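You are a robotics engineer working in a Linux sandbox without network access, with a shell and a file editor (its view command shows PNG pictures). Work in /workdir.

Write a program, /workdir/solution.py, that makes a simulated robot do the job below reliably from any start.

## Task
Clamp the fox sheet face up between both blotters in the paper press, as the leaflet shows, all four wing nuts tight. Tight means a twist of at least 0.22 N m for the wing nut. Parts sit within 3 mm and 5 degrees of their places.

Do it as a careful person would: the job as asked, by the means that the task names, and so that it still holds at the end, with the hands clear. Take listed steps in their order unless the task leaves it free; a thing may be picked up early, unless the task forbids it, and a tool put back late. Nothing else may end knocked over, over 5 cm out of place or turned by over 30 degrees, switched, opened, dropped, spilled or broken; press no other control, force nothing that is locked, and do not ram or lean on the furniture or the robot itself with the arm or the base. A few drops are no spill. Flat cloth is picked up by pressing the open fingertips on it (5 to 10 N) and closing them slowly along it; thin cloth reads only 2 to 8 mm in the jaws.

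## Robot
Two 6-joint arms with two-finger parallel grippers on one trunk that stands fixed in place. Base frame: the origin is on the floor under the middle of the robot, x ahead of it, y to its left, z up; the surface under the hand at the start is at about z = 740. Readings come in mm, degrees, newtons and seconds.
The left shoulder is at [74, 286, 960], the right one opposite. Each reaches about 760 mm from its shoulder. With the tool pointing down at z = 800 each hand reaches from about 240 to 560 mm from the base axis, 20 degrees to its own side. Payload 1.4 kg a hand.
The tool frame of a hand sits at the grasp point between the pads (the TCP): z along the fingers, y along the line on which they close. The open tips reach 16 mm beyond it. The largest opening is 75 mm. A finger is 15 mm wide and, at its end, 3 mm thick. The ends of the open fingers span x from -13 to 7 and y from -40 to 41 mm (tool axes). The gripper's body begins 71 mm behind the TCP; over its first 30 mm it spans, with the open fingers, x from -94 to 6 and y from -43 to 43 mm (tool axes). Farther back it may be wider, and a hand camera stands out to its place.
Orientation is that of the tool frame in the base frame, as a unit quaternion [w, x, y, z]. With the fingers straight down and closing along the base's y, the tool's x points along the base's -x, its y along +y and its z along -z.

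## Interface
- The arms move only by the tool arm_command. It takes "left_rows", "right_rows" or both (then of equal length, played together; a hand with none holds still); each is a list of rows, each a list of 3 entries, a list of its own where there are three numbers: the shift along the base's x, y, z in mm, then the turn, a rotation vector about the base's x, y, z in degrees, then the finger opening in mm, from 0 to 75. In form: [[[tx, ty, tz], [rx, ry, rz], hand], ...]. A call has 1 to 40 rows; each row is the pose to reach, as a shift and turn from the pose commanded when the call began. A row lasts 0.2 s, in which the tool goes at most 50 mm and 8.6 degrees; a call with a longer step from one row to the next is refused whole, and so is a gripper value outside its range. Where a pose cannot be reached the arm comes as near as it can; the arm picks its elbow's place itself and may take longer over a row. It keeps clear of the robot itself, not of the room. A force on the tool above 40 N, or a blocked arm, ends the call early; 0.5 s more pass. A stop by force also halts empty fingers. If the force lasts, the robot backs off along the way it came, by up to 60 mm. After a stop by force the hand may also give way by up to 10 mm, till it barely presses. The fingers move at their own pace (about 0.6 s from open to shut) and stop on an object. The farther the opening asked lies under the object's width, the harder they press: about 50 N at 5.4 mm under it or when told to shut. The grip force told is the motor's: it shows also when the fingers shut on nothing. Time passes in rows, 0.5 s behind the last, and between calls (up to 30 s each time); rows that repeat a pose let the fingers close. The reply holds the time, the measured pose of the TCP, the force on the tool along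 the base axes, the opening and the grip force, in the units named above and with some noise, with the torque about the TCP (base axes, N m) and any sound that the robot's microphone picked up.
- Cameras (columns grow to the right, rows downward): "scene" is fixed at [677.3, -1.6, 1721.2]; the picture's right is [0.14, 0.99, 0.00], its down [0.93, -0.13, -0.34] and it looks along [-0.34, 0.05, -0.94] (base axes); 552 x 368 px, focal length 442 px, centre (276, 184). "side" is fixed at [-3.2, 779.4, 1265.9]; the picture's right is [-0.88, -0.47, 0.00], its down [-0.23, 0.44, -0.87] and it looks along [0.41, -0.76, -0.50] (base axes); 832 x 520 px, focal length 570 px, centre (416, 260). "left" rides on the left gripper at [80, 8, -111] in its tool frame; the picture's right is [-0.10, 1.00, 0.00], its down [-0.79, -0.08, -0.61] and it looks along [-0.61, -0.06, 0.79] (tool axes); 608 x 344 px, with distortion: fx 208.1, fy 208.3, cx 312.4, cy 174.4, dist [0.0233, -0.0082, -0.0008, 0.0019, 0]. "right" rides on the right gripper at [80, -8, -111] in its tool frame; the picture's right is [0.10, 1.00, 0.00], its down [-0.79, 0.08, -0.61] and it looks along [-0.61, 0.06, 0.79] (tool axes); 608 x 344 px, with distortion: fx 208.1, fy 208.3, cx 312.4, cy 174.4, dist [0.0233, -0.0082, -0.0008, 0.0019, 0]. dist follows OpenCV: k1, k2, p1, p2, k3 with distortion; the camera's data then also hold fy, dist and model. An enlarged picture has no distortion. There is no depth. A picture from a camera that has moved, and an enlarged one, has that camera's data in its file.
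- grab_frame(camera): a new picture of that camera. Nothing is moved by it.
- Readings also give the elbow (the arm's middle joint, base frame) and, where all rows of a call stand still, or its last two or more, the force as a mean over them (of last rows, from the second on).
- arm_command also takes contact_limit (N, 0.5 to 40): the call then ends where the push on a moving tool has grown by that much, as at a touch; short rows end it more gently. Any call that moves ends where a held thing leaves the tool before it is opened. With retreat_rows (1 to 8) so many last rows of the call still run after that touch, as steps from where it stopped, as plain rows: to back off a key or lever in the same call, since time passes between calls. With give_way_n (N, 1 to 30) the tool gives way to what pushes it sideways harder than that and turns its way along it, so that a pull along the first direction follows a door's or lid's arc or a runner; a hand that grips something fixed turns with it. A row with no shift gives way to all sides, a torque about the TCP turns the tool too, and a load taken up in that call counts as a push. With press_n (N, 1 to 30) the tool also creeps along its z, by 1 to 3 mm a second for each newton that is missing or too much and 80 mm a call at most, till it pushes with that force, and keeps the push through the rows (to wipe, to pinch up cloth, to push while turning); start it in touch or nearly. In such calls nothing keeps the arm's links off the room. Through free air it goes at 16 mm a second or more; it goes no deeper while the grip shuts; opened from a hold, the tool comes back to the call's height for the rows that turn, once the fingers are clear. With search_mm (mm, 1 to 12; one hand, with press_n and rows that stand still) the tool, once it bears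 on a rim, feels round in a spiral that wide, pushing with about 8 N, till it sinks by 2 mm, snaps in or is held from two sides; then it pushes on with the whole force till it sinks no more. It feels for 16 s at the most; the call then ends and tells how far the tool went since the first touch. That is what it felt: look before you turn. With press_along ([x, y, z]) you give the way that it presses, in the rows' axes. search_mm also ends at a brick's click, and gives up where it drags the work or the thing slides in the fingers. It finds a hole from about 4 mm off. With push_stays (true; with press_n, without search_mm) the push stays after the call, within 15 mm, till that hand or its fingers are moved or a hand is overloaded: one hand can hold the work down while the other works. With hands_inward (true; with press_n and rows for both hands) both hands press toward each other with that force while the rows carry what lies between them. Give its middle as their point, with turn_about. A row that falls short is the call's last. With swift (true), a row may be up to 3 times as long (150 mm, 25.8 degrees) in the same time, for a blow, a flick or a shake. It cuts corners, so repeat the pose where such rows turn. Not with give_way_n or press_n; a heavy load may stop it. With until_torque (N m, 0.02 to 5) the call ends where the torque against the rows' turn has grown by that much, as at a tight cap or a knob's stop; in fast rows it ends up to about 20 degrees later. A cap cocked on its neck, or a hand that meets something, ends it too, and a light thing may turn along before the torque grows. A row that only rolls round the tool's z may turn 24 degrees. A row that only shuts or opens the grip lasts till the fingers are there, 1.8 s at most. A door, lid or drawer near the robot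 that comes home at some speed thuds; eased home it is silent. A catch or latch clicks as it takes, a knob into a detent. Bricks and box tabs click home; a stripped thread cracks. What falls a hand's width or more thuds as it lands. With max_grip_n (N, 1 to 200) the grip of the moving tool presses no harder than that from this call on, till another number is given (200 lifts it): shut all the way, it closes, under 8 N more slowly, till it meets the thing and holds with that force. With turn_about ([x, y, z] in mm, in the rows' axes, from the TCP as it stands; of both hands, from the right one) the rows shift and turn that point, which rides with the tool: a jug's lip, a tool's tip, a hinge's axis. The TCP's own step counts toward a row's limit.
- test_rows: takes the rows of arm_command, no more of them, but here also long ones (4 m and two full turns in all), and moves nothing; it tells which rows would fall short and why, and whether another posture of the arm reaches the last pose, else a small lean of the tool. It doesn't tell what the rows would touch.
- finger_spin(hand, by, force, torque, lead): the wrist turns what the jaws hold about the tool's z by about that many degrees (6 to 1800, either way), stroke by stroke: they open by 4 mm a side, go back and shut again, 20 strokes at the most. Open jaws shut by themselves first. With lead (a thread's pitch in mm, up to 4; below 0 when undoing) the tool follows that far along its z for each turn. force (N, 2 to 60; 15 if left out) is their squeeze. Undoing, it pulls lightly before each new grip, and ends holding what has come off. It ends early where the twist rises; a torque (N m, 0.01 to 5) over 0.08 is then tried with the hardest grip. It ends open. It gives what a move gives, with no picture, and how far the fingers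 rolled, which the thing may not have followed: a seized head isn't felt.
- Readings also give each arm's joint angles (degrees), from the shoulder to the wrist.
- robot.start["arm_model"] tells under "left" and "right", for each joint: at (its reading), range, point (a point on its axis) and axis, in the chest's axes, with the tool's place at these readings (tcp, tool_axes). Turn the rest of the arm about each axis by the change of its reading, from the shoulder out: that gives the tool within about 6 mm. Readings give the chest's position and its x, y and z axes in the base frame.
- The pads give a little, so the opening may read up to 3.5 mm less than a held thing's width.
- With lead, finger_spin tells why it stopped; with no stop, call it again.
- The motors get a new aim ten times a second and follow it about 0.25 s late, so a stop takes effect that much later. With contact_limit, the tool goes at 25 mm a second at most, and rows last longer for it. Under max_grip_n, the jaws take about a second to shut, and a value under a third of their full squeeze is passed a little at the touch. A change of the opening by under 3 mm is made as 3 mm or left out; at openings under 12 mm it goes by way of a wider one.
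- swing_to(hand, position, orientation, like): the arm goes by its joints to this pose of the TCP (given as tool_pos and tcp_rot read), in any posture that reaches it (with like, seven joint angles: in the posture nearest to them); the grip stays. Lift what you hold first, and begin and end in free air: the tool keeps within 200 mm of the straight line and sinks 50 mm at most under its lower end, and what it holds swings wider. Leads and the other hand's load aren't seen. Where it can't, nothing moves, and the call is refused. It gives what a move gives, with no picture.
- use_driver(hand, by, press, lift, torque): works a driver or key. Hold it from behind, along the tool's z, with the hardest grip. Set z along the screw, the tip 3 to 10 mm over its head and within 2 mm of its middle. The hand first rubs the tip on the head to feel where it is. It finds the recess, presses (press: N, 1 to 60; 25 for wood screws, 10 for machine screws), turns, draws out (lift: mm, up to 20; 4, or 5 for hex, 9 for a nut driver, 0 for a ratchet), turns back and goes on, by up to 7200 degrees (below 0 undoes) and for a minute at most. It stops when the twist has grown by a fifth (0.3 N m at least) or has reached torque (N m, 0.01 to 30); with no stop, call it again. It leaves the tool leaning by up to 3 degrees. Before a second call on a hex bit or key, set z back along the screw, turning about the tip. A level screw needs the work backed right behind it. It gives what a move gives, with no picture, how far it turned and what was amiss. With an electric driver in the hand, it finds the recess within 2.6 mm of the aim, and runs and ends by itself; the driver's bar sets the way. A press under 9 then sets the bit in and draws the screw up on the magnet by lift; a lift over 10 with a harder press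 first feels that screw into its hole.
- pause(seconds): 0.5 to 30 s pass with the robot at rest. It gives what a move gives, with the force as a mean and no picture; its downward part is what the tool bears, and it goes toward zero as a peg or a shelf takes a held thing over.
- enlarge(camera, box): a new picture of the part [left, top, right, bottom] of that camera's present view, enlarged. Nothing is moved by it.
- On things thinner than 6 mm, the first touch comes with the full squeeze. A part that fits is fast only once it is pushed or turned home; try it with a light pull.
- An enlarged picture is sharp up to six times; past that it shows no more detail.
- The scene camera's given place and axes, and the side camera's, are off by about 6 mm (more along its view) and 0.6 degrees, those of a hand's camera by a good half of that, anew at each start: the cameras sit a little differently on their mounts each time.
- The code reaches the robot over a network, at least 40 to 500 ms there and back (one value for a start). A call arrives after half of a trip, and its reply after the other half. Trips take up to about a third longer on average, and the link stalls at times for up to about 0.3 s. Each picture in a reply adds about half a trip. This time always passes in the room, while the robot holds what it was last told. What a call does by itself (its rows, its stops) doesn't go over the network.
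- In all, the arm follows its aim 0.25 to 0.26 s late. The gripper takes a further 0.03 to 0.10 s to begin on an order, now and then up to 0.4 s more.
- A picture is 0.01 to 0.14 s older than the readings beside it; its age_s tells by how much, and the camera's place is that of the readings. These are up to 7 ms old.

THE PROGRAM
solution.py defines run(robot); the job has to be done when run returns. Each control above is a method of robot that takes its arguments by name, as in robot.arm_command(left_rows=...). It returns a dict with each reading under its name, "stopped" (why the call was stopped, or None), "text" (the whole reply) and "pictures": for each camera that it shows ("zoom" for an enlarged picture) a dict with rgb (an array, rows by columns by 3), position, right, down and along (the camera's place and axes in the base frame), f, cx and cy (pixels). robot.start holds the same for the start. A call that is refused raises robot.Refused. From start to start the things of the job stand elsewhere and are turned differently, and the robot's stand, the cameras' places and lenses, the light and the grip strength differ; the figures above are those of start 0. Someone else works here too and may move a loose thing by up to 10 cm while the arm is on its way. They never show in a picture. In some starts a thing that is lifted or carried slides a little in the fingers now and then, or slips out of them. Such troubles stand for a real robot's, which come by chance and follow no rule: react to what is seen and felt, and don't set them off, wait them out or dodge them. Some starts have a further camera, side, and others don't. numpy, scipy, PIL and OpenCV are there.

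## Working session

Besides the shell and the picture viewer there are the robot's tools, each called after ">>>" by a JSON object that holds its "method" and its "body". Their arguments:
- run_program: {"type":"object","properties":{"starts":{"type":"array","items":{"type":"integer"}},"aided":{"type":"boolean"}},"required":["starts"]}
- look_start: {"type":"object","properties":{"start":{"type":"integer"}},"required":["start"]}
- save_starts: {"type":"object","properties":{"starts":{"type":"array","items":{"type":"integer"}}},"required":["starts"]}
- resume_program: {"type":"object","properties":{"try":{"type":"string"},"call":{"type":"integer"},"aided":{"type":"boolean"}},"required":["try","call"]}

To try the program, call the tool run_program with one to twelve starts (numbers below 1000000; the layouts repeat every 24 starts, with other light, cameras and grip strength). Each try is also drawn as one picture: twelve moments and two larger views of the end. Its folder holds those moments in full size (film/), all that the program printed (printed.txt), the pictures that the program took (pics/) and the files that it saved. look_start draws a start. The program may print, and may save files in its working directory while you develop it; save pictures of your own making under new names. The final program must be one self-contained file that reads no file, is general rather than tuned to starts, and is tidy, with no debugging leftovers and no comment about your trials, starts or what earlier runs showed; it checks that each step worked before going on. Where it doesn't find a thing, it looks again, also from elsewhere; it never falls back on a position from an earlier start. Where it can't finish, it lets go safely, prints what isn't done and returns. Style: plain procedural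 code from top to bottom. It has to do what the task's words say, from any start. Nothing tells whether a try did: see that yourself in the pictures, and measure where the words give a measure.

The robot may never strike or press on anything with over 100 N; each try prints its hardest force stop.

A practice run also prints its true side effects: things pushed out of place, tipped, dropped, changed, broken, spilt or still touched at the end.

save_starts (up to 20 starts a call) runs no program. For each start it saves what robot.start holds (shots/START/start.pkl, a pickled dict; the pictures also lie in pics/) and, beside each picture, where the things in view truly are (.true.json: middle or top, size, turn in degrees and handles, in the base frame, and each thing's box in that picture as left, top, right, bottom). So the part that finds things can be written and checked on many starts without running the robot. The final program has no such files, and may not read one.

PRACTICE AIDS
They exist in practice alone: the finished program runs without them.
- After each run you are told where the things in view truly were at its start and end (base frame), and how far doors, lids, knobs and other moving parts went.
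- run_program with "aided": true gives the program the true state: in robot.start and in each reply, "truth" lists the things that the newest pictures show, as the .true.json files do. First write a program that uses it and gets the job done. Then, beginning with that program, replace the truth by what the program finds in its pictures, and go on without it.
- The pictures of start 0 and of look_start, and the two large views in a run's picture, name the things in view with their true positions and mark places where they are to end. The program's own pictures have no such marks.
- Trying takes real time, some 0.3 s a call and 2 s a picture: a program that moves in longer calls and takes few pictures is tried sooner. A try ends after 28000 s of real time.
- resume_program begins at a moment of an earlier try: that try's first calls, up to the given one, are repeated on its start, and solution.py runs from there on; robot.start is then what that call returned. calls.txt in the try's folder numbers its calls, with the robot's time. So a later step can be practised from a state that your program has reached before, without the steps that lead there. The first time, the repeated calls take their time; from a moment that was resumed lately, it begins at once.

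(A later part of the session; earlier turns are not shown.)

```bash
cd /workdir && cat src/e_survey.py src/f_cal.py src/g_grip.py
```

```text
# ---------------------------------------------------------------- finding the things

MAP = np.stack(np.meshgrid(np.arange(180, 820, 2.0), np.arange(-600, 820, 2.0), indexing="ij"), -1)
# Where the sheets stand in their rack, in the order in which they are laid.
SLOTS = [(BLOTTER, 2, 67), (FOX, 49, 57.5), (BLOTTER, -48, 67)]


def new_part(kind, T, state="loose"):
    return SimpleNamespace(kind=kind, T=T, state=state, offset=np.zeros(3))


def box_of(part):
    return part.T @ flat(*part.kind.middle), part.kind.half


def stud_foot(i):
    return apply(job.base, STUDS[i])


def obstacles():
    """Boxes (pose, half sizes) round everything that the arms must keep clear of."""
    if not job.surveyed:
        return {"unknown": (flat(750, 0, 750), (500, 1200, 130))}
    boxes = {"trunk": (flat(0, 0, 425), (177, 300, 425)),
             "table": (job.board @ flat(200, 0, -58), (410, 1200, 50)),
             "board": (job.board @ flat(0, 0, -20), (*BOARD, 20)),
             "leaflet": (job.board @ pose(rot(Y, 31), [255, 60, 120]), (6, 270, 165)),
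             "shirts": (job.board @ flat(100, -850, 40), (250, 380, 60)),
             "base": (job.base @ flat(0, 0, -11), (*PRESS, 11)),
             "rack": (job.rack @ flat(0, 0, 14), (50, 70, 14))}
    for i, stud in enumerate(STUDS):
        boxes["stud%d" % i] = (job.base @ flat(*stud + STUD_HEIGHT / 2 * Z), (4, 4, STUD_HEIGHT / 2))
    if job.plate.state != "held":
        boxes["plate"] = (job.plate.T @ flat(0, 0, PLATE_THICK / 2), (*PRESS, PLATE_THICK / 2))
        boxes["handle"] = (job.plate.T @ flat(0, 0, HANDLE_TOP / 2), (*HANDLE, HANDLE_TOP / 2))
    for part in job.sheets + job.washers + job.nuts:
        if part.state != "held":
            boxes[name_of(part)] = box_of(part)
    return boxes


def name_of(part):
    return "handle" if part is job.plate else "part%d" % id(part)


def map_points(z):
    return np.dstack([MAP, np.full(MAP.shape[:2], z)])


def top_down(view, z):
    """The view drawn as a map of the level z, and which of the map's cells it shows."""
    return sample(view.image, project(view, map_points(z))), in_sight(view, map_points(z))


def masked_mean(values, mask, kernel):
    total, weight = (cv2.filter2D(a.astype("f4"), -1, kernel.astype("f4"), borderType=cv2.BORDER_CONSTANT)
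                     for a in (values * mask, mask))
    return total / np.maximum(weight, 0.5 * kernel.sum())


def peaks(score, apart, count):
    """Map cells of the highest scores, at least so many mm apart."""
    score, cells = score.copy(), []
    for _ in range(count):
        cell = np.unravel_index(score.argmax(), score.shape)
        if score[cell] > 0:
            cells.append(cell)
        score[np.linalg.norm(MAP - MAP[cell], axis=2) < apart] = 0
    return cells


def rectangles(evidence, half, z, yaws, allowed, count):
    """Poses of the rectangles that best match a map of evidence for (1) and against (-1) them."""
    reach = 2 * int(np.hypot(*half) / 2) + 20
    offsets = np.stack(np.meshgrid(*[np.arange(-reach, reach + 1, 2.0)] * 2, indexing="ij"), -1)
    scores = []
    for yaw in yaws:
        beyond = (np.abs(offsets @ rot(Z, yaw)[:2, :2]) - half).max(-1)
        kernel = np.where(beyond < 0, 1, -1.0 * (beyond < 18)).astype("f4")
        scores.append(cv2.filter2D(evidence.astype("f4"), -1, kernel, borderType=cv2.BORDER_CONSTANT))
    scores = np.array(scores)
    return [flat(*MAP[cell], z, yaws[scores[:, cell[0], cell[1]].argmax()])
            for cell in peaks(scores.max(0) * allowed, 150, count)]


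def over_board(points, margin):
    return (np.abs(apply(inv(job.board), points)[..., :2]) < np.add(BOARD, margin)).all(-1)


def find_board(view):
    image, shown = top_down(view, BOARD_Z)
    bare = shown & (woody(image) < 0.2) & (bluish(image) < 0.2) & (image[..., 1] > 30)
    near = (np.abs(MAP - [490, 100]) < [200, 350]).all(-1)
    table, board = np.percentile(greenness(image)[bare & near], [15, 85])
    evidence = (2 * ramp(greenness(image), table, board) - 1) * bare
    boards = rectangles(evidence, BOARD, BOARD_Z, np.arange(-8, 8.1, 1), near, 1)
    if not boards:
        raise Trouble("the drawing board was not found")
    rim = [along_sides(corners(BOARD), 40) + (green_inside,)]
    job.board = fit(view, boards[0], rim, [10, 10, 0.01, 0.01, 0.01, 2], [6, 4, 2])[0]


def wooden_rectangles(view):
    image, shown = top_down(view, 762)
    wood = np.maximum(woody(image), bluish(image) * (job.sheets[0].state == "laid"))
    evidence = (2 * wood - 1) * shown * (apply(inv(job.board), map_points(762))[..., 0] > -BOARD[0] - 25)
    return rectangles(evidence, PRESS, 762, np.arange(0, 180, 5), over_board(map_points(762), 60), 3)


def whole_board(margin):
    return apply(job.board, corners(np.add(BOARD, margin)))


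def locate_base(view, guess, reach):
    return locate(view, BASE, swivelled(guess, (0, -4, 4)), reach, [30, 30, 30, 5, 5, 5])


def locate_plate(view, guess, reach):
    """The plate as it lies like the guess, or tilted from that where this fits clearly better."""
    guesses = nudged(best_overlaps(view, PLATE, swivelled(guess, (0, -4, 4)), reach)[0])
    level, level_fit = best_fit(view, PLATE, guesses, 5, [30, 30, 3, 0.3, 0.3, 5], 0.94)
    tilted, tilted_fit = best_fit(view, PLATE, [level] + guesses, 5, [30, 30, 4, 3, 3, 5], max(0.85, level_fit - 0.02))
    return (tilted, tilted_fit) if tilted_fit > level_fit + 0.03 else (level, level_fit)


def find_base(view):
    for T in wooden_rectangles(view):
        close = scene_view(apply(T, corners(PRESS)), 35)
        base, found = locate_base(close, levelled(T, BASE_Z), 30)
        show("base", close, T[:3, 3], found)  # DEV
        if found > 0.6:
            return base
    return None


def find_plate(view):
    """The plate on the board or, once it is laid, on the press."""
    laid = job.plate.state == "laid"
    for T in wooden_rectangles(view):
        if laid or np.linalg.norm((T - job.base)[:2, 3]) > 120:
            close = scene_view(apply(T, corners(PRESS)), 35)
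            plate, found = locate_plate(close, levelled(T, job.plate.T[2, 3] if laid else BOARD_Z), 30)
            show("plate", close, T[:3, 3], found)  # DEV
            if found > 0.55:
                return plate
    return None


def slot_pose(rack, index):
    kind, y, z = SLOTS[index]
    return rack @ pose(rot(X, 2 if kind is FOX else -2) @ np.c_[-X, Z, Y], [0, y, z])


def find_rack(view):
    """Finds the rack by the blotters that stand in it; returns its pose or None."""
    standing = [i for i in (0, 2) if job.sheets[i].state == "racked"]
    blotters = make_kind([apply(slot_pose(np.eye(4), i), BLOTTER.body[0]) for i in standing], bluish, blue_inside, 5)
    image, shown = top_down(view, 830)
    allowed = shown & over_board(map_points(830), 30) & (box_distance(job.base, (*PRESS, 99), map_points(830)) > 30)
    for cell in peaks(cv2.GaussianBlur((bluish(image) * allowed).astype("f4"), (0, 0), 20), 100, 2):
        guesses = [flat(*MAP[cell], BOARD_Z, yaw) @ flat(*-blotters.middle * [1, 1, 0]) for yaw in range(-24, 25, 4)]
        close = scene_view(apply(guesses[6], np.vstack(blotters.body)), 45)
        rack, found = locate(close, blotters, guesses, 45, [30, 30, 2, 1, 1, 5])
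        show("rack", close, rack[:3, 3], heading(rack[:3, 0]), found)  # DEV
        if found > 0.35:
            return levelled(rack, BOARD_Z)
    return None


def hidden_by_things(view, z, on_plate):
    """Which cells of the map of the level z are covered by the large things or hidden behind them."""
    bodies = [apply(job.plate.T, PLATE.body[1]), apply(job.rack, block((70, 70), 0, 28))]
    bodies += [apply(sheet.T, sheet.kind.body[0]) for sheet in job.sheets if sheet.state == "racked"]
    bodies += [apply(job.base, cylinder(20, 0, 45) + stud) for stud in STUDS]
    bodies += [] if on_plate else [apply(job.base, BASE.body[0]), apply(job.plate.T, PLATE.body[0])]
    mask = np.zeros(view.image.shape[:2], "u1")
    for body in bodies + view.screens:
        if apply(inv(view.T), body)[:, 2].min() > 20:
            cv2.fillConvexPoly(mask, cv2.convexHull(project(view, body).astype("i4")), 1)
    return sample(mask.astype("f4"), project(view, map_points(z))) > 0.1


def over_plate(points):
    return (np.abs(apply(inv(job.plate.T), points)[..., :2]) < PRESS).all(-1)


def floor_at(points, margin=0):
    """The height of what bears things at these points, with the board grown by the margin."""
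    level = np.where(over_board(points, margin), BOARD_Z, TABLE_Z)
    return np.where(over_plate(points), job.plate.T[2, 3] + PLATE_THICK, level)


def resting(kind, R, point, level):
    """The pose of a part that is turned as R and rests on the level with its middle over the point."""
    T = pose(R, point - R @ kind.middle)
    return shifted(T, (level - apply(T, np.vstack(kind.body))[:, 2].min()) * Z)


def resting_poses(kind, point):
    """Groups of the ways in which a nut or a washer can lie at this place, the likeliest first."""
    levels = sorted({float(floor_at(point, margin)) for margin in (-14, 14)}, reverse=True)
    if kind is NUT:
        return [[resting(kind, rot(Z, yaw) @ rot(X, -tilt), point, level)
                 for tilt in tilts for yaw in range(0, 360 if tilt % 180 else 180, 15)]
                for level in levels for tilts in ((0, 90), (121, 180))]
    poses = [resting(kind, np.eye(3), point, level) for level in levels]
    local = apply(inv(job.board), point)
    for axis in np.flatnonzero(np.abs(np.abs(local[:2]) - BOARD) < 14):
        across = np.cross(Z, job.board[:3, axis] * np.sign(local[axis]))
        poses += [pose(rot(across, tilt), [*point[:2], BOARD_Z + 1.5]) for tilt in (22, 40)]
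    return [poses]


def locate_small(view, kind, point, reach, likely=()):
    """The pose of a nut or a washer near the point, and how well it fits both the view and what it rests on."""
    def rated(guess, spread):
        T, found = best_fit(view, kind, [guess], 1 + reach / 6, spread)
        body = apply(T, np.vstack(kind.body))
        sunk, floating = (floor_at(body, -3) - body[:, 2]).max(), (body[:, 2] - floor_at(body, 3)).min()
        return T, found - 0.3 * ramp(max(sunk, floating), 3, 7)

    give = 4 if kind is NUT else 2 if floor_at(point, -14) == floor_at(point, 14) else 10
    best = (None, -1.0)
    for guesses in [likely] * bool(likely) + resting_poses(kind, point):
        for guess in best_overlaps(view, kind, guesses, reach)[:4] + guesses[:1]:
            T, found = rated(guess, [20, 20, 1.5, give, give, 15])
            best = (T, found) if found > best[1] + 0.03 else best
            if best[1] > 0.85:
                break
        if best[1] > 0.85:
            break
    else:
        leaning, found = rated(best[0], [20, 20, 3, 20, 20, 15])
        best = (leaning, found) if found > best[1] + 0.12 else best
    fit(view, best[0], kind, [0.01] * 6, [2])  # DEV
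    return best


def find_small(view, look, kind, parts, on_plate=False):
    """Adds to the parts the loose nuts or washers that the view shows, each confirmed by a closer look."""
    z = job.plate.T[2, 3] + PLATE_THICK + 6 if on_plate else BOARD_Z + 6
    image, shown = top_down(view, z)
    shown &= ~hidden_by_things(view, z, on_plate) & (over_plate(map_points(z)) == on_plate)
    radius = np.hypot(*np.mgrid[-30:31:2, -30:31:2])
    inner = 10 if kind is WASHER else 14
    values = kind.likeness(image)
    score = (masked_mean(values, shown, radius < inner)
             - masked_mean(values, shown, (radius > inner + 4) & (radius < inner + 12)))
    if kind is WASHER and not on_plate:
        score *= 1 - ramp(cv2.blur(brassy(image).astype("f4"), (9, 9)), 0.05, 0.2)
    local = apply(inv(job.board), map_points(z))
    allowed = shown & over_board(map_points(z), 130) & (local[..., 0] > -BOARD[0] - 45) & (local[..., 0] < BOARD[0] + 22)
    for cell in peaks((score - 0.08) * allowed, 20, 9):
        if len(parts) == 4:
            break
        if any(np.linalg.norm(MAP[cell] - box_of(part)[0][:2, 3]) < 14 for part in parts):
            continue
        point = np.r_[MAP[cell], z]
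        close = look(point, 35)
        T, found = locate_small(close, kind, point, 14)
        show("small", close, MAP[cell], score[cell], T[:3, 3], tilt_of(T), found)  # DEV
        if found > 0.55 and all(np.linalg.norm(T[:3, 3] - part.T[:3, 3]) > 12 for part in parts):
            parts.append(new_part(kind, T))


def viewpoints():
    """Wide views of the board, each with a way to look closer: from the fixed camera, then from the hands."""
    for _ in range(2):
        yield scene_view(whole_board(100), 0), scene_view
    for arm, y in ((job.arms[0], 430), (job.arms[0], 130), (job.arms[1], -130), (job.arms[1], -330)):
        if not arm.held:
            travel(arm, pose(pointing_down(0, -20), [370, y, 960]), 75)
            yield hand_view(arm, whole_board(100), 0), lambda points, pad: hand_view(arm, points, pad)
            park(arm)


def search(finder, name):
    for view, _ in viewpoints():
        T = finder(view)
        if T is not None:
            return T
    raise Trouble("the %s was not found" % name)


def search_small(kind, parts, everywhere):
    """Finds the loose washers or nuts anew."""
    parts[:] = [part for part in parts if part.state != "loose"]
    for view, look in viewpoints():
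        for on_plate in (False, True):
            if len(parts) < 4:
                find_small(view, look, kind, parts, on_plate)
        if len(parts) == 4 or not everywhere:
            return


def press_parts():
    return [part for part in job.sheets + [job.plate] + job.washers + job.nuts if part.state in ("laid", "on")]


def press_is_at(base):
    """Notes a new place of the base and of all that is on it; the base looks the same from both ends."""
    base = base @ flat(0, 0, 0, 180 * (base[:3, 0] @ job.base[:3, 0] < 0))
    for part in press_parts():
        part.T = base @ inv(job.base) @ part.T
    job.base = base


def level_camera():
    """Finds the board and the base, and corrects the fixed camera so that the base is level and at its height."""
    find_board(scene_view(map_points(BOARD_Z)[::30, ::30], 0))
    base = search(find_base, "press base")
    job.base = levelled(base, BASE_Z)
    job.scene_pose = job.base @ inv(base) @ job.scene_pose
    find_board(scene_view(whole_board(100), 0))


def survey():
    """Finds all the things where they are now."""
    for arm in job.arms:
        park(arm)
    if job.base is None:
        level_camera()
    elif job.plate.state == "laid":
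        plate = levelled(search(find_plate, "press"), BASE_Z)
        press_is_at(plate)
    else:
        press_is_at(levelled(search(find_base, "press base"), BASE_Z))
    if job.plate.state == "loose":
        job.plate.T = search(find_plate, "plate")
    if job.sheets[2].state == "racked":
        job.rack = search(find_rack, "rack of sheets")
    for i, sheet in enumerate(job.sheets):
        sheet.T = slot_pose(job.rack, i) if sheet.state == "racked" else sheet.T
    if job.closed:
        check_studs()
    search_small(WASHER, job.washers, job.plate.state == "laid")
    search_small(NUT, job.nuts, job.plate.state == "laid")
    job.surveyed = True


# ---------------------------------------------------------------- calibration

def finger_edges():
    """The outlines of the fully open fingers as the hand's camera sees them."""
    rim = np.array([[5, 17.8, -35], [5.5, 7.45, -11.4], [5.5, 2.55, 15.5], [5.5, 0, 15.5],
                    [-5.8, -0.2, 16], [-30, 0.5, -11]]) + 37.5 * Y
    P, D = along_sides(rim, 7, closed=False)
    return [(P, D, dark_inside), (P * [1, -1, 1], D * [-1, 1, -1], dark_inside)]


def calibration_poses(arm):
    """A few widely different postures from which the hand's camera sees the press base."""
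    options = []
    for distance in (240, 310, 380, 450):
        for yaw, lean, sway in itertools.product(range(-150, 151, 25), (-15, 5, 25), (-30, -15, 0, 15, 30)):
            R = rot(X, sway) @ pointing_down(yaw, lean)
            sight = R @ [-0.45, 0, 0.89]
            T = pose(R, job.base[:3, 3] - distance * sight - R @ arm.mount[:3, 3])
            q, room = joints_for(arm, T)
            if sight[2] < -0.58 and room > 4 and clearance(arm_balls(arm, q, 75)) > 45:
                options.append((q, T))
        if distance > 300 and len(options) > 20:
            break
    if len(options) < 5:
        raise Trouble("the %s hand cannot look at the press base" % arm.name)
    scale = np.array([1, 1, 1, 1.5, 1.5, 0.6])
    chosen = [min(options, key=lambda o: o[0][5])]
    while len(chosen) < 5:
        chosen.append(max(options, key=lambda o: min(np.linalg.norm((o[0] - c[0]) * scale) for c in chosen)))
    return sorted(chosen, key=lambda o: o[0][5])


def solve_errors(arm, sightings, mounts):
    """Fits the arm's errors to where its camera truly was, and to where that sees the fingertips."""
    tips = np.median([apply(inv(M), [0, 0, 10]) for M in mounts], axis=0) if mounts else None

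    def misses(errors):
        arm.errors = errors
        mount = camera_mount(arm)
        terms = [between(true_pose(arm, q, play), camera @ inv(mount)) / ([0.8] * 3 + [0.15] * 3)
                 for q, play, camera in sightings]
        if mounts:
            terms.append((apply(mount, tips) - [0, 0, 10]) / 0.05)
        return np.concatenate(terms + [errors / ERROR_SPREAD])

    result = least_squares(misses, arm.errors, x_scale=ERROR_SPREAD, loss="soft_l1", f_scale=3, ftol=1e-4)
    arm.errors = result.x
    log("cal", arm.name, len(sightings), len(mounts), result.x, "rms", np.sqrt(np.mean(result.fun ** 2)))  # DEV


def calibrate(arm):
    sightings, mounts = [], []
    fingertips = [[6, 45, 16], [6, -45, 16], [6, 55, -30], [6, -55, -30]]
    for q, T in calibration_poses(arm):
        travel(arm, T if joints_for(arm, T)[1] > 0 else true_pose(arm, q), 75)
        note(job.robot.pause(seconds=0.5))
        view = hand_view(arm, np.vstack([apply(job.base, corners(PRESS)), apply(tool_pose(arm), fingertips)]), 15)
        seen, found = locate_base(view, job.base, 55)
        show("cal", view, found)  # DEV
        if found > 0.5:
            sightings.append((arm.q, arm.play, job.base @ inv(seen) @ view.T))
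        view.T, view.screens = arm.mount, []
        seen, found = fit(view, np.eye(4), finger_edges(), [6, 6, 6, 0.3, 0.3, 0.3], [16, 10, 6, 3, 2])
        log("tips", between(np.eye(4), seen), found)  # DEV
        if found > 0.7:
            mounts.append(inv(seen) @ arm.mount)
        if len(sightings) == 1:
            solve_errors(arm, sightings, mounts)
    if len(sightings) < 3 or not mounts:
        raise Trouble("the %s hand's camera could not be calibrated" % arm.name)
    solve_errors(arm, sightings, mounts)
    arm.calibrated = True


# ---------------------------------------------------------------- taking and holding

TIP_CORNERS = np.array([[6.0, 0, 17], [-5.5, 0, 17]])


def tips_round(point, R, level):
    """The tool pose with the very ends of the fingers round the point and down on the level."""
    T = pose(R, point - R @ [0.3 + 4 * -R[2, 0], 0, 13])
    return shifted(T, (level - apply(T, TIP_CORNERS)[:, 2].min()) * Z)


def room_along(arm, poses):
    return min(joints_for(arm, T)[1] for T in poses)


def room_for(arm, T, opening, skip, load=None, lift=45):
    """How much room to spare the hand has at T and above it; the fingers' ends may be on the surface."""
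    q, room = joints_for(arm, T)
    if room > 1:
        room = min(room, joints_for(arm, shifted(T, lift * Z))[1] + 1)
    if room <= 1:
        return room - 1
    balls = arm_balls(arm, q, opening, load)
    ends = np.linalg.norm(balls[:, :3] - apply(T, 17 * Z), axis=1) < opening / 2 + 22
    floors = ("table", "board", "base", "plate")
    return min(room - 1, clearance(balls[~ends], skip) - 5, 2 * clearance(balls[ends], tuple(skip) + floors) - 3,
               4 * clearance(balls[ends] + [0, 0, 7, 0], skip) - 6)


def look_at(arm, part, reach):
    """Finds a washer or a nut anew with the hand's camera; tells whether it lies about as was thought."""
    view = hand_view(arm, apply(part.T, np.vstack(part.kind.body)), max(reach, 10) + 4)
    T, found = locate_small(view, part.kind, apply(part.T, part.kind.middle), reach, [part.T])
    show("look", view, between(part.T, T), found, guess=part.T)  # DEV
    if found < 0.5:
        raise Trouble("a part is not where it was seen")
    change, part.T = between(part.T, T), T
    return np.linalg.norm(change[:3]) < 16 and np.linalg.norm(change[3:]) < 20


def rise(arm, height, speed=15):
    return glide(arm, shifted(tool_pose(arm), height * Z), speed=speed)


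def push(arm, shift, speed=4):
    """Shifts the commanded pose, whatever the tool meets: the soft arm then presses or drags."""
    count = int(np.linalg.norm(shift) / speed) + 1
    return checked(send(arm, [shifted(arm.command, shift * (i + 1) / count) for i in range(count)]))


def bear_down(arm, T, depth=4):
    """Goes straight to T and on downward until the soft arm rests lightly on what is there."""
    checked(glide(arm, T, shifted(T, -depth * Z), speed=7))
    for _ in range(4):
        before = tool_pose(arm)[2, 3]
        if before > T[2, 3] - depth + 3.5 and arm.force[2] > 2.5:
            return
        push(arm, -3 * Z)
        log("bear", tool_pose(arm)[2, 3] - T[2, 3], arm.force)  # DEV
        if before - tool_pose(arm)[2, 3] < 0.6:
            return


def take_hold(arm, part, width, slack=3.5):
    """Shuts the fingers on a part and notes how it lies in the hand."""
    gap = fingers(arm, 0)
    log("gap", gap, width)  # DEV
    if not width - slack - 1 < gap < width + 1.5:
        raise Trouble("the fingers did not close on the part as they should")
    arm.held, arm.hold, part.state = part, inv(tool_pose(arm)) @ part.T, "held"
    carry(arm, arm.hold)


def carry(arm, hold):
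    half = arm.held.kind.half
    step = max(8, half.max() / 4)
    points = box_points(np.maximum(half - 3, 0), step) + arm.held.kind.middle
    arm.hold, arm.load = hold, np.c_[apply(hold, points), np.full(len(points), 3.0)]


def holder_of(part):
    return next(arm for arm in job.arms if arm.held is part)


def let_go(arm, opening, state="loose"):
    fingers(arm, opening)
    if arm.held:
        arm.held.T, arm.held.state = tool_pose(arm) @ arm.hold, state
    arm.held = arm.hold = arm.load = None
```

```bash
cd /workdir && cat src/h_sheets.py src/i_plate.py
```

```text
# ---------------------------------------------------------------- sheets

SHEET_OPENING, SHEET_BITE, SLIDING_OPENING = 26, 28, 14
# Let go at this tilt, a sheet is neither drawn along by the finger nor pushed away by it.
NEUTRAL_TILT = 36
# How far the command lies below a sheet that is slid; the lowest one drags the most.
SLIDING_DEPTH = (10, 7, 7)
# How far from its middle, on the mean, a sliding sheet rubs on what lies under it.
RUB_RADIUS = 55


def stack_height(count):
    return sum(2 * sheet.kind.half[2] for sheet in job.sheets[:count])


def sheet_places(index):
    """The poses that the sheet may have on the base; a blotter may lie either way up."""
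    kind = job.sheets[index].kind
    return [job.base @ flat(0, 0, stack_height(index) + kind.half[2], yaw) @ pose(rot(Y, flip), 0 * Z)
            for yaw in (0, 180) for flip in ((0,) if kind is FOX else (0, 180))]


def propped(place, kind, tilt):
    """The sheet with its far edge at its place and its held edge raised."""
    return turned(place, apply(place, -kind.half[1] * Y), unit(np.cross(place[:3, 1], Z)), tilt)


def sheet_grip(kind, side, lean):
    """The tool in the sheet's axes, holding the middle of its top edge."""
    R = np.c_[side * X, side * Z, -Y] @ rot(Y, -lean)
    return pose(R, (kind.half[1] - SHEET_BITE) * Y - R @ (16 * Z))


def easing_down(place, kind, hold, tilt):
    """The opening, and the tool poses, in which the lower finger lets the sheet's edge sink and leaves it."""
    R = (propped(place, kind, tilt) @ inv(hold))[:3, :3]
    width, back, up_finger = 2 * kind.half[1], place[:3, 1], propped(place, kind, tilt)[:3, 1]
    last = np.degrees((15 + 12 * up_finger[2]) / width)
    opening = min(74, 2 * width * np.sin(np.radians(tilt - last - 2)))
    first = tilt - np.degrees(np.arcsin(opening / 2 / width))
    tip = [0, -np.sign(R[2, 1]) * opening / 2, 16]
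    bite = kind.half[1] - apply(inv(hold), 16 * Z)[1]
    edges = [(apply(propped(place, kind, a), kind.half[1] * Y), depth)
             for a, depth in zip(np.linspace(first, last, 4), np.linspace(bite - 6, 12, 4))]
    poses = [pose(R, edge - depth * up_finger - R @ tip) for edge, depth in edges[1:]]
    return opening, poses + [shifted(poses[-1], 22 * back), shifted(poses[-1], 22 * back + 30 * Z)]


def plan_laying(arm, index, grip):
    """The rating, the place and the tilt for each way to lay a sheet that is held so."""
    kind, options = job.sheets[index].kind, []
    skip = [name_of(other) for other in job.sheets[:index + 1]]
    for place in sheet_places(index):
        for tilt in sorted(range(28, 70, 4), key=lambda tilt: abs(tilt - NEUTRAL_TILT)):
            held = propped(place, kind, tilt) @ grip
            opening, poses = easing_down(place, kind, inv(grip), tilt)
            room = room_along(arm, [held, shifted(held, 30 * Z)] + poses)
            if (room > 2 and posture_ok(arm, held, 4, 8, skip)
                    and all(posture_ok(arm, T, opening, 8, skip + ["base"]) for T in poses[2:])):
                options.append((min(room, 8) - abs(tilt - NEUTRAL_TILT), place, tilt))
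                break
    return options


def plan_sheet(index):
    """The arm and the grip that lay this sheet best, with room to spare."""
    sheet, options = job.sheets[index], []
    skip = [name_of(other) for other in job.sheets[:index + 1]]
    for arm, side, lean in itertools.product(job.arms, (1, -1), (-12, 0, 12, 24, 36)):
        grip = sheet_grip(sheet.kind, side, lean)
        room = room_along(arm, [sheet.T @ grip, shifted(sheet.T @ grip, 50 * Z)])
        if room > 2 and posture_ok(arm, sheet.T @ grip, SHEET_OPENING, 6, skip):
            options += [(rating + min(room - 8, 0) - abs(lean) / 4 - 2 * arm.side + whim(), arm, grip)
                        for rating, _, _ in plan_laying(arm, index, grip)]
    if not options:
        raise Trouble("no hand can bring the sheet to the press")
    return max(options, key=lambda o: o[0])[1:]


def take_sheet(arm, sheet, grip):
    above = shifted(sheet.T @ grip, 50 * Z)
    beside = shifted(above, 55 * sheet.T[:3, 2])
    travel(arm, beside if posture_ok(arm, beside, SHEET_OPENING, 10) else above, SHEET_OPENING)
    view = hand_view(arm, apply(sheet.T, sheet.kind.body[0]), 15)
    view.screens.append(apply(sheet.T, block((56, 18), 0, 12) - (sheet.kind.half[1] - 9) * Y))
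    guesses = [shifted(sheet.T, aside * sheet.T[:3, 2]) for aside in (0, 5, -5, 10, -10)]
    T, found = best_fit(view, sheet.kind, guesses, 5, [6, 6, 2, 1, 0.7, 3])
    show("sheet", view, between(sheet.T, T), found)  # DEV
    if found < 0.4:
        raise Trouble("a sheet is not where it was seen")
    sheet.T = T
    checked(glide(arm, shifted(T @ grip, 50 * Z), shifted(T @ grip, 38 * Z)))
    settle(arm, shifted(T @ grip, 38 * Z), 2.5)
    checked(glide(arm, T @ grip, speed=10))
    settle(arm, T @ grip, 1.2)
    take_hold(arm, sheet, 2 * sheet.kind.half[2])
    checked(rise(arm, 50, 12))


def see_held_sheet(arm):
    """Measures how the sheet lies in the hand; along its line of sight the camera tells little."""
    sheet, expected = arm.held, tool_pose(arm) @ arm.hold
    view = scene_view(apply(expected, sheet.kind.body[0]), 25)
    guesses = [expected @ flat(0, slid, 0) for slid in (0, -8, -16)]
    T, found = best_fit(view, sheet.kind, guesses, 6, [5, 5, 0.02, 1, 1, 3])
    show("held", view, between(expected, T), found)  # DEV
    if found < 0.45:
        raise Trouble("the sheet is not in the hand as it was")
    sight = unit(T[:3, 3] - view.T[:3, 3])
    off_plane = (T[:3, 3] - expected[:3, 3]) @ expected[:3, 2]
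    carry(arm, inv(tool_pose(arm)) @ shifted(T, -0.7 * sight * off_plane / (sight @ expected[:3, 2])))


def check_base(arm):
    """Makes sure with the fixed camera that the base, as far as it shows, still stands where it did."""
    view = scene_view(apply(job.base, corners(PRESS)), 15)
    view.screens += [apply(tool_pose(arm) @ arm.hold, piece) for piece in arm.held.kind.body]
    rim = make_kind(BASE.body, woody, any_edge, 8, BASE.marks)
    T, found = fit(view, job.base, rim, [3, 3, 0.02, 0.02, 0.02, 1], [8, 5, 3])
    show("base", view, between(job.base, T), found)  # DEV
    if found < 0.25 or np.linalg.norm(between(job.base, T)) > 3.5:
        raise Trouble("the base is not where it was")


def lay_sheet(arm, index):
    """Holds the sheet's far edge just over its line, lets the near edge down and draws the finger out."""
    sheet, options = arm.held, plan_laying(arm, index, inv(arm.hold))
    if not options:
        raise Trouble("the hand cannot lay the sheet as it holds it")
    _, place, tilt = max(options, key=lambda o: o[0])
    log("PLAN", arm.name, tilt, inv(arm.hold)[:3, 2])  # DEV
    wanted = propped(place, sheet.kind, tilt)
    travel(arm, shifted(wanted, 30 * Z) @ inv(arm.hold))
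    see_held_sheet(arm)
    check_base(arm)
    T = shifted(wanted, 11 * Z) @ inv(arm.hold)
    checked(glide(arm, T, speed=10))
    settle(arm, T, 1.2, 3)
    see_held_sheet(arm)
    checked(glide(arm, shifted(wanted, 2.5 * Z) @ inv(arm.hold), speed=4))
    log("touch", between(wanted, tool_pose(arm) @ arm.hold), arm.force)  # DEV
    opening, poses = easing_down(place, sheet.kind, arm.hold, tilt)
    let_go(arm, opening, "laid")
    sheet.T = place
    checked(glide(arm, *poses, speed=10))
    park(arm)


def sheet_offset(index, reach):
    """How far a laid sheet is from its place, in the base's axes: shift in x and y, and turn.

    The upper blotter shows a clear edge only where it juts over the lower one, elsewhere a faint shade.
    """
    sheet = job.sheets[index]
    level = job.base @ flat(0, 0, stack_height(index + 1) - sheet.kind.half[2])
    view = scene_view(apply(level, corners(sheet.kind.half)), 35)
    P, D = along_sides(corners(sheet.kind.half), 30)
    normals = np.cross(D, Z)
    levers = np.c_[normals[:, :2], np.radians(np.cross(P, normals)[:, 2])]
    shown = in_sight(view, apply(level, P)) & uncovered(view.T[:3, 3], apply(level, P), view.screens, 4)

    def seen(rule):
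        expected, span = level @ flat(*sheet.offset[:2], 0, sheet.offset[2]), reach * pixels_per_mm(view, level)
        spots, _, strength = find_edges(view, expected, P, D, rule, span)
        job.last_fit = view, spots, strength * shown, strength * shown  # DEV
        jut = ((apply(inv(level), back_project(view, spots, level[2, 3])) - P) * normals).sum(1)
        return jut, strength * shown / max(shown.sum(), 40)

    clear_jut, clear = seen(blue_outside if sheet.kind is FOX else blue_inside)
    faint_jut, faint = seen(shaded_outside) if index == 2 else (0, 0 * clear)
    beneath = levers @ job.sheets[0].offset if index == 2 else -99
    best = sheet.offset
    for step, count in ((1, reach), (0.15, 8)):
        shifts = np.arange(-count, count + 1) * step
        trials = best + np.array(list(itertools.product(shifts, shifts, np.arange(-8, 9) * step * 0.6)))
        juts = trials @ levers.T
        score = (np.exp(-((np.maximum(juts, beneath) - clear_jut) / (0.6 + step)) ** 2 / 2) @ clear
                 + (np.exp(-((juts - faint_jut) / (0.6 + step)) ** 2 / 2) * (juts < beneath - 1)) @ faint / 2)
        best = trials[np.argmax(score - 0.002 * np.linalg.norm(trials - sheet.offset, axis=1))]
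    show("laid", view, index, best, score.max(), shown.sum())  # DEV
    if score.max() < 0.3:
        raise Trouble("a sheet is not on the base")
    sheet.offset, sheet.T = best, level @ flat(*best[:2], 0, best[2])
    return best


def way_home(offset, spot):
    """The shift that takes a spot of a sheet with this offset to where the spot belongs."""
    return -offset * [1, 1, 0] - np.radians(offset[2]) * np.cross(Z, spot)


def left_askew(offset, spot):
    """How many mm the sheet is still out of place, by its turn about the spot, when that spot is drawn home."""
    moment = RUB_RADIUS ** 2 * np.radians(offset[2]) - np.cross(spot, offset * [1, 1, 0])[2]
    return abs(moment) / np.hypot(RUB_RADIUS, np.linalg.norm(spot))


def sliding_poses(sheet, spot):
    """The rating, the arm and the tool pose of each way to put the fingertips on the spot; hiding the outline counts against it."""
    skip = [name_of(other) for other in job.sheets if other.state == "laid"]
    outline = apply(sheet.T, along_sides(corners(sheet.kind.half), 8)[0])
    point, shift = apply(sheet.T, spot + sheet.kind.half[2] * Z), job.base[:3, :3] @ way_home(sheet.offset, spot)
    for arm, lean, turn in itertools.product(job.arms, (0, 8, 16, 24), range(-100, 101, 25)):
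        outward = unit((point - arm.root) * [1, 1, 0])
        R = rot(np.cross(outward, Z), lean) @ pointing_down(heading(outward) + turn)
        T = tips_round(point, R, point[2])
        q, room = joints_for(arm, T)
        room = min(room, joints_for(arm, shifted(T, shift + 20 * unit(shift)))[1])
        if room > 4 and room_for(arm, T, SLIDING_OPENING, skip, lift=25) > 0:
            shown = uncovered(job.scene_pose[:3, 3], outline, arm_bodies(arm, q), 4).reshape(2, 2, -1)
            yield (min(room, 15) - lean / 3 - 20 * abs(R[2, 1]) + 2 * shown.sum((0, 2)).min()
                   - np.linalg.norm(point - arm.root) / 20 + whim(), arm, T)


def plan_sliding(sheet):
    """The spot, the arm and the tool pose with which a laid sheet is best drawn to its place."""
    spots = np.array(list(itertools.product((-50, -25, 0, 25, 50), (-34, -17, 0, 17, 34), [0])), float)
    options, tried = [], 0
    for spot in sorted(spots, key=lambda spot: left_askew(sheet.offset, spot)):
        poses = list(sliding_poses(sheet, spot))
        options += [(rating - 7 * max(0.7, left_askew(sheet.offset, spot)), spot, arm, T) for rating, arm, T in poses]
        tried += bool(poses)
        if tried == 8:
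            break
    if not options:
        raise Trouble("no hand can reach a sheet that is out of place")
    return max(options, key=lambda o: o[0])[1:]


def slide_sheet(index):
    """Presses the fingertips on a laid sheet and draws it toward its place under the fixed camera.

    The soft arm first takes up a lead of some centimetres, which is given back before it lifts off.
    """
    sheet = job.sheets[index]
    spot, arm, T = plan_sliding(sheet)
    way = unit(way_home(sheet.offset, spot))
    ahead, left = job.base[:3, :3] @ way, way_home(sheet.offset, spot) @ way
    log("slide with", arm.name, spot[:2], left_askew(sheet.offset, spot), T[:3, 2], sheet.offset)  # DEV
    travel(arm, shifted(T, 18 * Z), SLIDING_OPENING)
    bear_down(arm, T, 2)
    pressed = shifted(tool_pose(arm), -SLIDING_DEPTH[index] * Z)
    checked(glide(arm, pressed, shifted(pressed, ahead), speed=4))
    trace = []  # DEV
    for _ in range(30):
        before, left = left, way_home(sheet_offset(index, 6), spot) @ way
        trace.append(round(float(left), 1))  # DEV
        if left < 0.5:
            break
        push(arm, np.clip(0.5 * left, 1 if before - left > 0.3 else 2, 4) * ahead, 1.5)
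    log("slid", trace, sheet.offset)  # DEV
    checked(send(arm, [shifted(forward(arm, arm.q), -4 * Z)]))
    checked(rise(arm, 25, 8))
    park(arm)


def true_up(index):
    """Measures a laid sheet and slides it to its place where that is needed."""
    for shift, turn in ((1.5, 2.3), (1.5, 2.3), (1.8, 2.6), (1.8, 3), (2, 3), (2.2, 3.4), (2.4, 3.8)):
        offset = sheet_offset(index, 24)
        if np.hypot(*offset[:2]) < shift and abs(offset[2]) < turn:
            return
        slide_sheet(index)
        rel("blotter", "fox sheet")  # DEV
    raise Trouble("a sheet could not be brought to its place")


def stack_sheets():
    for index, sheet in enumerate(job.sheets):
        if sheet.state == "racked":
            arm, grip = plan_sheet(index)
            take_sheet(arm, sheet, grip)
        if sheet.state == "held":
            lay_sheet(holder_of(sheet), index)
            rel("blotter", "fox sheet"); snapshot("laid%d" % index)  # DEV
        if index == job.stacked:
            true_up(index)
            if index == 1:
                sheet_offset(0, 10)
            job.stacked += 1
    rel("blotter", "fox sheet"); snapshot("sheets")  # DEV


# ---------------------------------------------------------------- plate

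HANDLE_OPENING, PLATE_WEIGHT = 50, 3.6


def plate_place():
    return job.base @ flat(0, 0, stack_height(3))


def handle_grips():
    """Tool poses in the plate's axes that hold the handle over the middle, each with its lean."""
    grips = []
    for yaw, lean in itertools.product((0, 180), range(-20, 51, 5)):
        R = pointing_down(yaw, lean)
        T = pose(R, 27 * Z - R @ [-2, 0, 5])
        grips.append((shifted(T, max(0, PLATE_THICK + 4 - apply(T, TIP_CORNERS)[:, 2].min()) * Z), lean))
    return grips


def plan_plate():
    """The arm and the grip with which the plate can be both taken and laid."""
    options = []
    for arm, (grip, lean), yaw in itertools.product(job.arms, handle_grips(), (0, 180)):
        place = plate_place() @ flat(0, 0, 0, yaw)
        ends = [job.plate.T @ grip, place @ grip]
        room = room_along(arm, ends + [shifted(T, 75 * Z) for T in ends])
        if room > 1 and all(posture_ok(arm, T, HANDLE_OPENING, 1, ["handle", "plate"]) for T in ends):
            options.append((min(room, 18) - abs(lean) / 4 + whim(), arm, grip))
    if not options:
        raise Trouble("no hand can bring the plate to the press")
    log("plate room", max(o[0] for o in options))  # DEV
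    return max(options, key=lambda o: o[0])[1:]


def take_handle(arm, grip):
    travel(arm, shifted(job.plate.T @ grip, 45 * Z), HANDLE_OPENING)
    view = hand_view(arm, apply(job.plate.T, corners(PRESS)), 30)
    seen, found = locate_plate(view, job.plate.T, 20)
    show("plate", view, between(job.plate.T, seen), found)  # DEV
    if found < 0.45:
        raise Trouble("the plate is not where it was seen")
    job.plate.T = seen
    settle(arm, shifted(seen @ grip, 45 * Z), 3)
    checked(glide(arm, seen @ grip, speed=10))
    settle(arm, seen @ grip, 1.5)
    take_hold(arm, job.plate, 2 * HANDLE[1])


def see_plate_in_hand(arm):
    """Measures with the hand's camera how the plate hangs in the fingers."""
    expected = tool_pose(arm) @ arm.hold
    view = hand_view(arm, apply(expected, corners(PRESS)), 20)
    guesses = [turned(expected, tool_pose(arm)[:3, 3], expected[:3, 1], a) for a in (0, 3, -3, 7, -7)]
    T, found = best_fit(view, PLATE, guesses, 4, [3, 3, 3, 3, 3, 1])
    show("inhand", view, between(expected, T), found)  # DEV
    if found < 0.45:
        raise Trouble("the plate is not in the hand as it was")
    carry(arm, inv(tool_pose(arm)) @ T)


def see_held_plate(arm, reach):
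    """Measures with the fixed camera where the plate hangs over the base."""
    expected = tool_pose(arm) @ arm.hold
    view = scene_view(apply(expected, corners(PRESS)), 25)
    T, found = best_fit(view, PLATE, nudged(expected), reach, [10, 10, 0.02, 0.02, 0.02, 3], 0.88)
    show("plate", view, between(expected, T), found)  # DEV
    if found < 0.45:
        raise Trouble("the plate is not in the hand as it was")
    carry(arm, inv(tool_pose(arm)) @ T)


def wiggle(arm, radius, twist, sink, rows=16):
    """Circles the commanded pose outward and back to the middle, turning to and fro and sinking."""
    commands = []
    for i in range(1, rows + 1):
        size, phase = np.sin(np.pi * i / rows), i * np.pi / 3
        shift = [size * radius * np.cos(phase), size * radius * np.sin(phase), -sink * min(1, 2 * i / rows)]
        commands.append(twisted(arm.command, np.r_[shift, 0, 0, size * twist * np.sin(0.63 * phase)]))
    return checked(send(arm, commands))


def height_over(arm, place):
    return (tool_pose(arm) @ arm.hold)[2, 3] - place[2, 3]


def lower_plate(arm, place):
    """Brings the plate's holes over the studs and lets it down on them; tells whether it went on."""
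    tips = STUD_HEIGHT - stack_height(3)
    above = shifted(place, (tips + 6) * Z)
    for _ in range(4):
        settle(arm, above @ inv(arm.hold), 0.8, 4)
        see_held_plate(arm, 5)
        off = between(tool_pose(arm) @ arm.hold, above)
        log("hover", off, arm.sag)  # DEV
        if np.hypot(*off[:2]) < 1 and abs(off[5]) < 0.5:
            break
    checked(glide(arm, shifted(place, (tips - 6) * Z) @ inv(arm.hold), speed=3))
    for radius in (3, 6, 10):
        log("lower", height_over(arm, place) - tips, arm.force)  # DEV
        if height_over(arm, place) < tips - 8:
            break
        wiggle(arm, radius, radius / 4, 5)
    log("lower", height_over(arm, place) - tips, arm.force)  # DEV
    if height_over(arm, place) > tips - 8:
        rel("press plate"); log("est", between(place, tool_pose(arm) @ arm.hold))  # DEV
        checked(rise(arm, 15, 5))
        return False
    arm.burden = 0 * Z
    push(arm, -(height_over(arm, place) + 12) * Z, 3)
    for _ in range(4):
        before = height_over(arm, place)
        wiggle(arm, 2, 0.5, 5, 8)
        log("seat", height_over(arm, place), arm.force)  # DEV
        if before - height_over(arm, place) < 0.7 and before < 4:
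            return True
    arm.burden = -PLATE_WEIGHT * Z
    checked(rise(arm, tips + 10, 5))
    return False


def take_plate():
    arm, grip = plan_plate()
    log("PLAN", arm.name, grip[:3, 2])  # DEV
    take_handle(arm, grip)
    arm.burden = -PLATE_WEIGHT * Z
    lifted = shifted(tool_pose(arm), 70 * Z)
    checked(glide(arm, lifted, speed=10))
    settle(arm, lifted, 4)
    see_plate_in_hand(arm)


def put_plate_back(arm):
    """Sets the held plate down where it was taken."""
    T = levelled(job.plate.T, job.plate.T[2, 3]) @ inv(arm.hold)
    if between(T, tool_pose(arm))[2] > 10:
        travel(arm, shifted(T, 50 * Z), speed=30)
    checked(glide(arm, T, speed=6))
    arm.burden, arm.sag = 0 * Z, np.zeros(6)
    bear_down(arm, T, 2)
    let_go(arm, HANDLE_OPENING)


def lay_plate():
    if job.closed:
        return
    take_plate()
    arm = holder_of(job.plate)
    place = max((plate_place() @ flat(0, 0, 0, yaw) for yaw in (0, 180)),
                key=lambda place: room_along(arm, [shifted(place, z * Z) @ inv(arm.hold) for z in (0, 60)]))
    travel(arm, shifted(place, 60 * Z) @ inv(arm.hold), speed=30)
    see_held_plate(arm, 12)
    checked(glide(arm, shifted(place, 40 * Z) @ inv(arm.hold), speed=8))
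    if not any(lower_plate(arm, place) for _ in range(3)):
        raise Trouble("the plate does not go on the studs")
    arm.sag = np.zeros(6)
    checked(send(arm, [forward(arm, arm.q)]))
    let_go(arm, HANDLE_OPENING, "laid")
    job.plate.T, job.closed = place, True
    checked(rise(arm, 45))
    park(arm)
    rel("blotter", "press plate"); snapshot("plate")  # DEV
```

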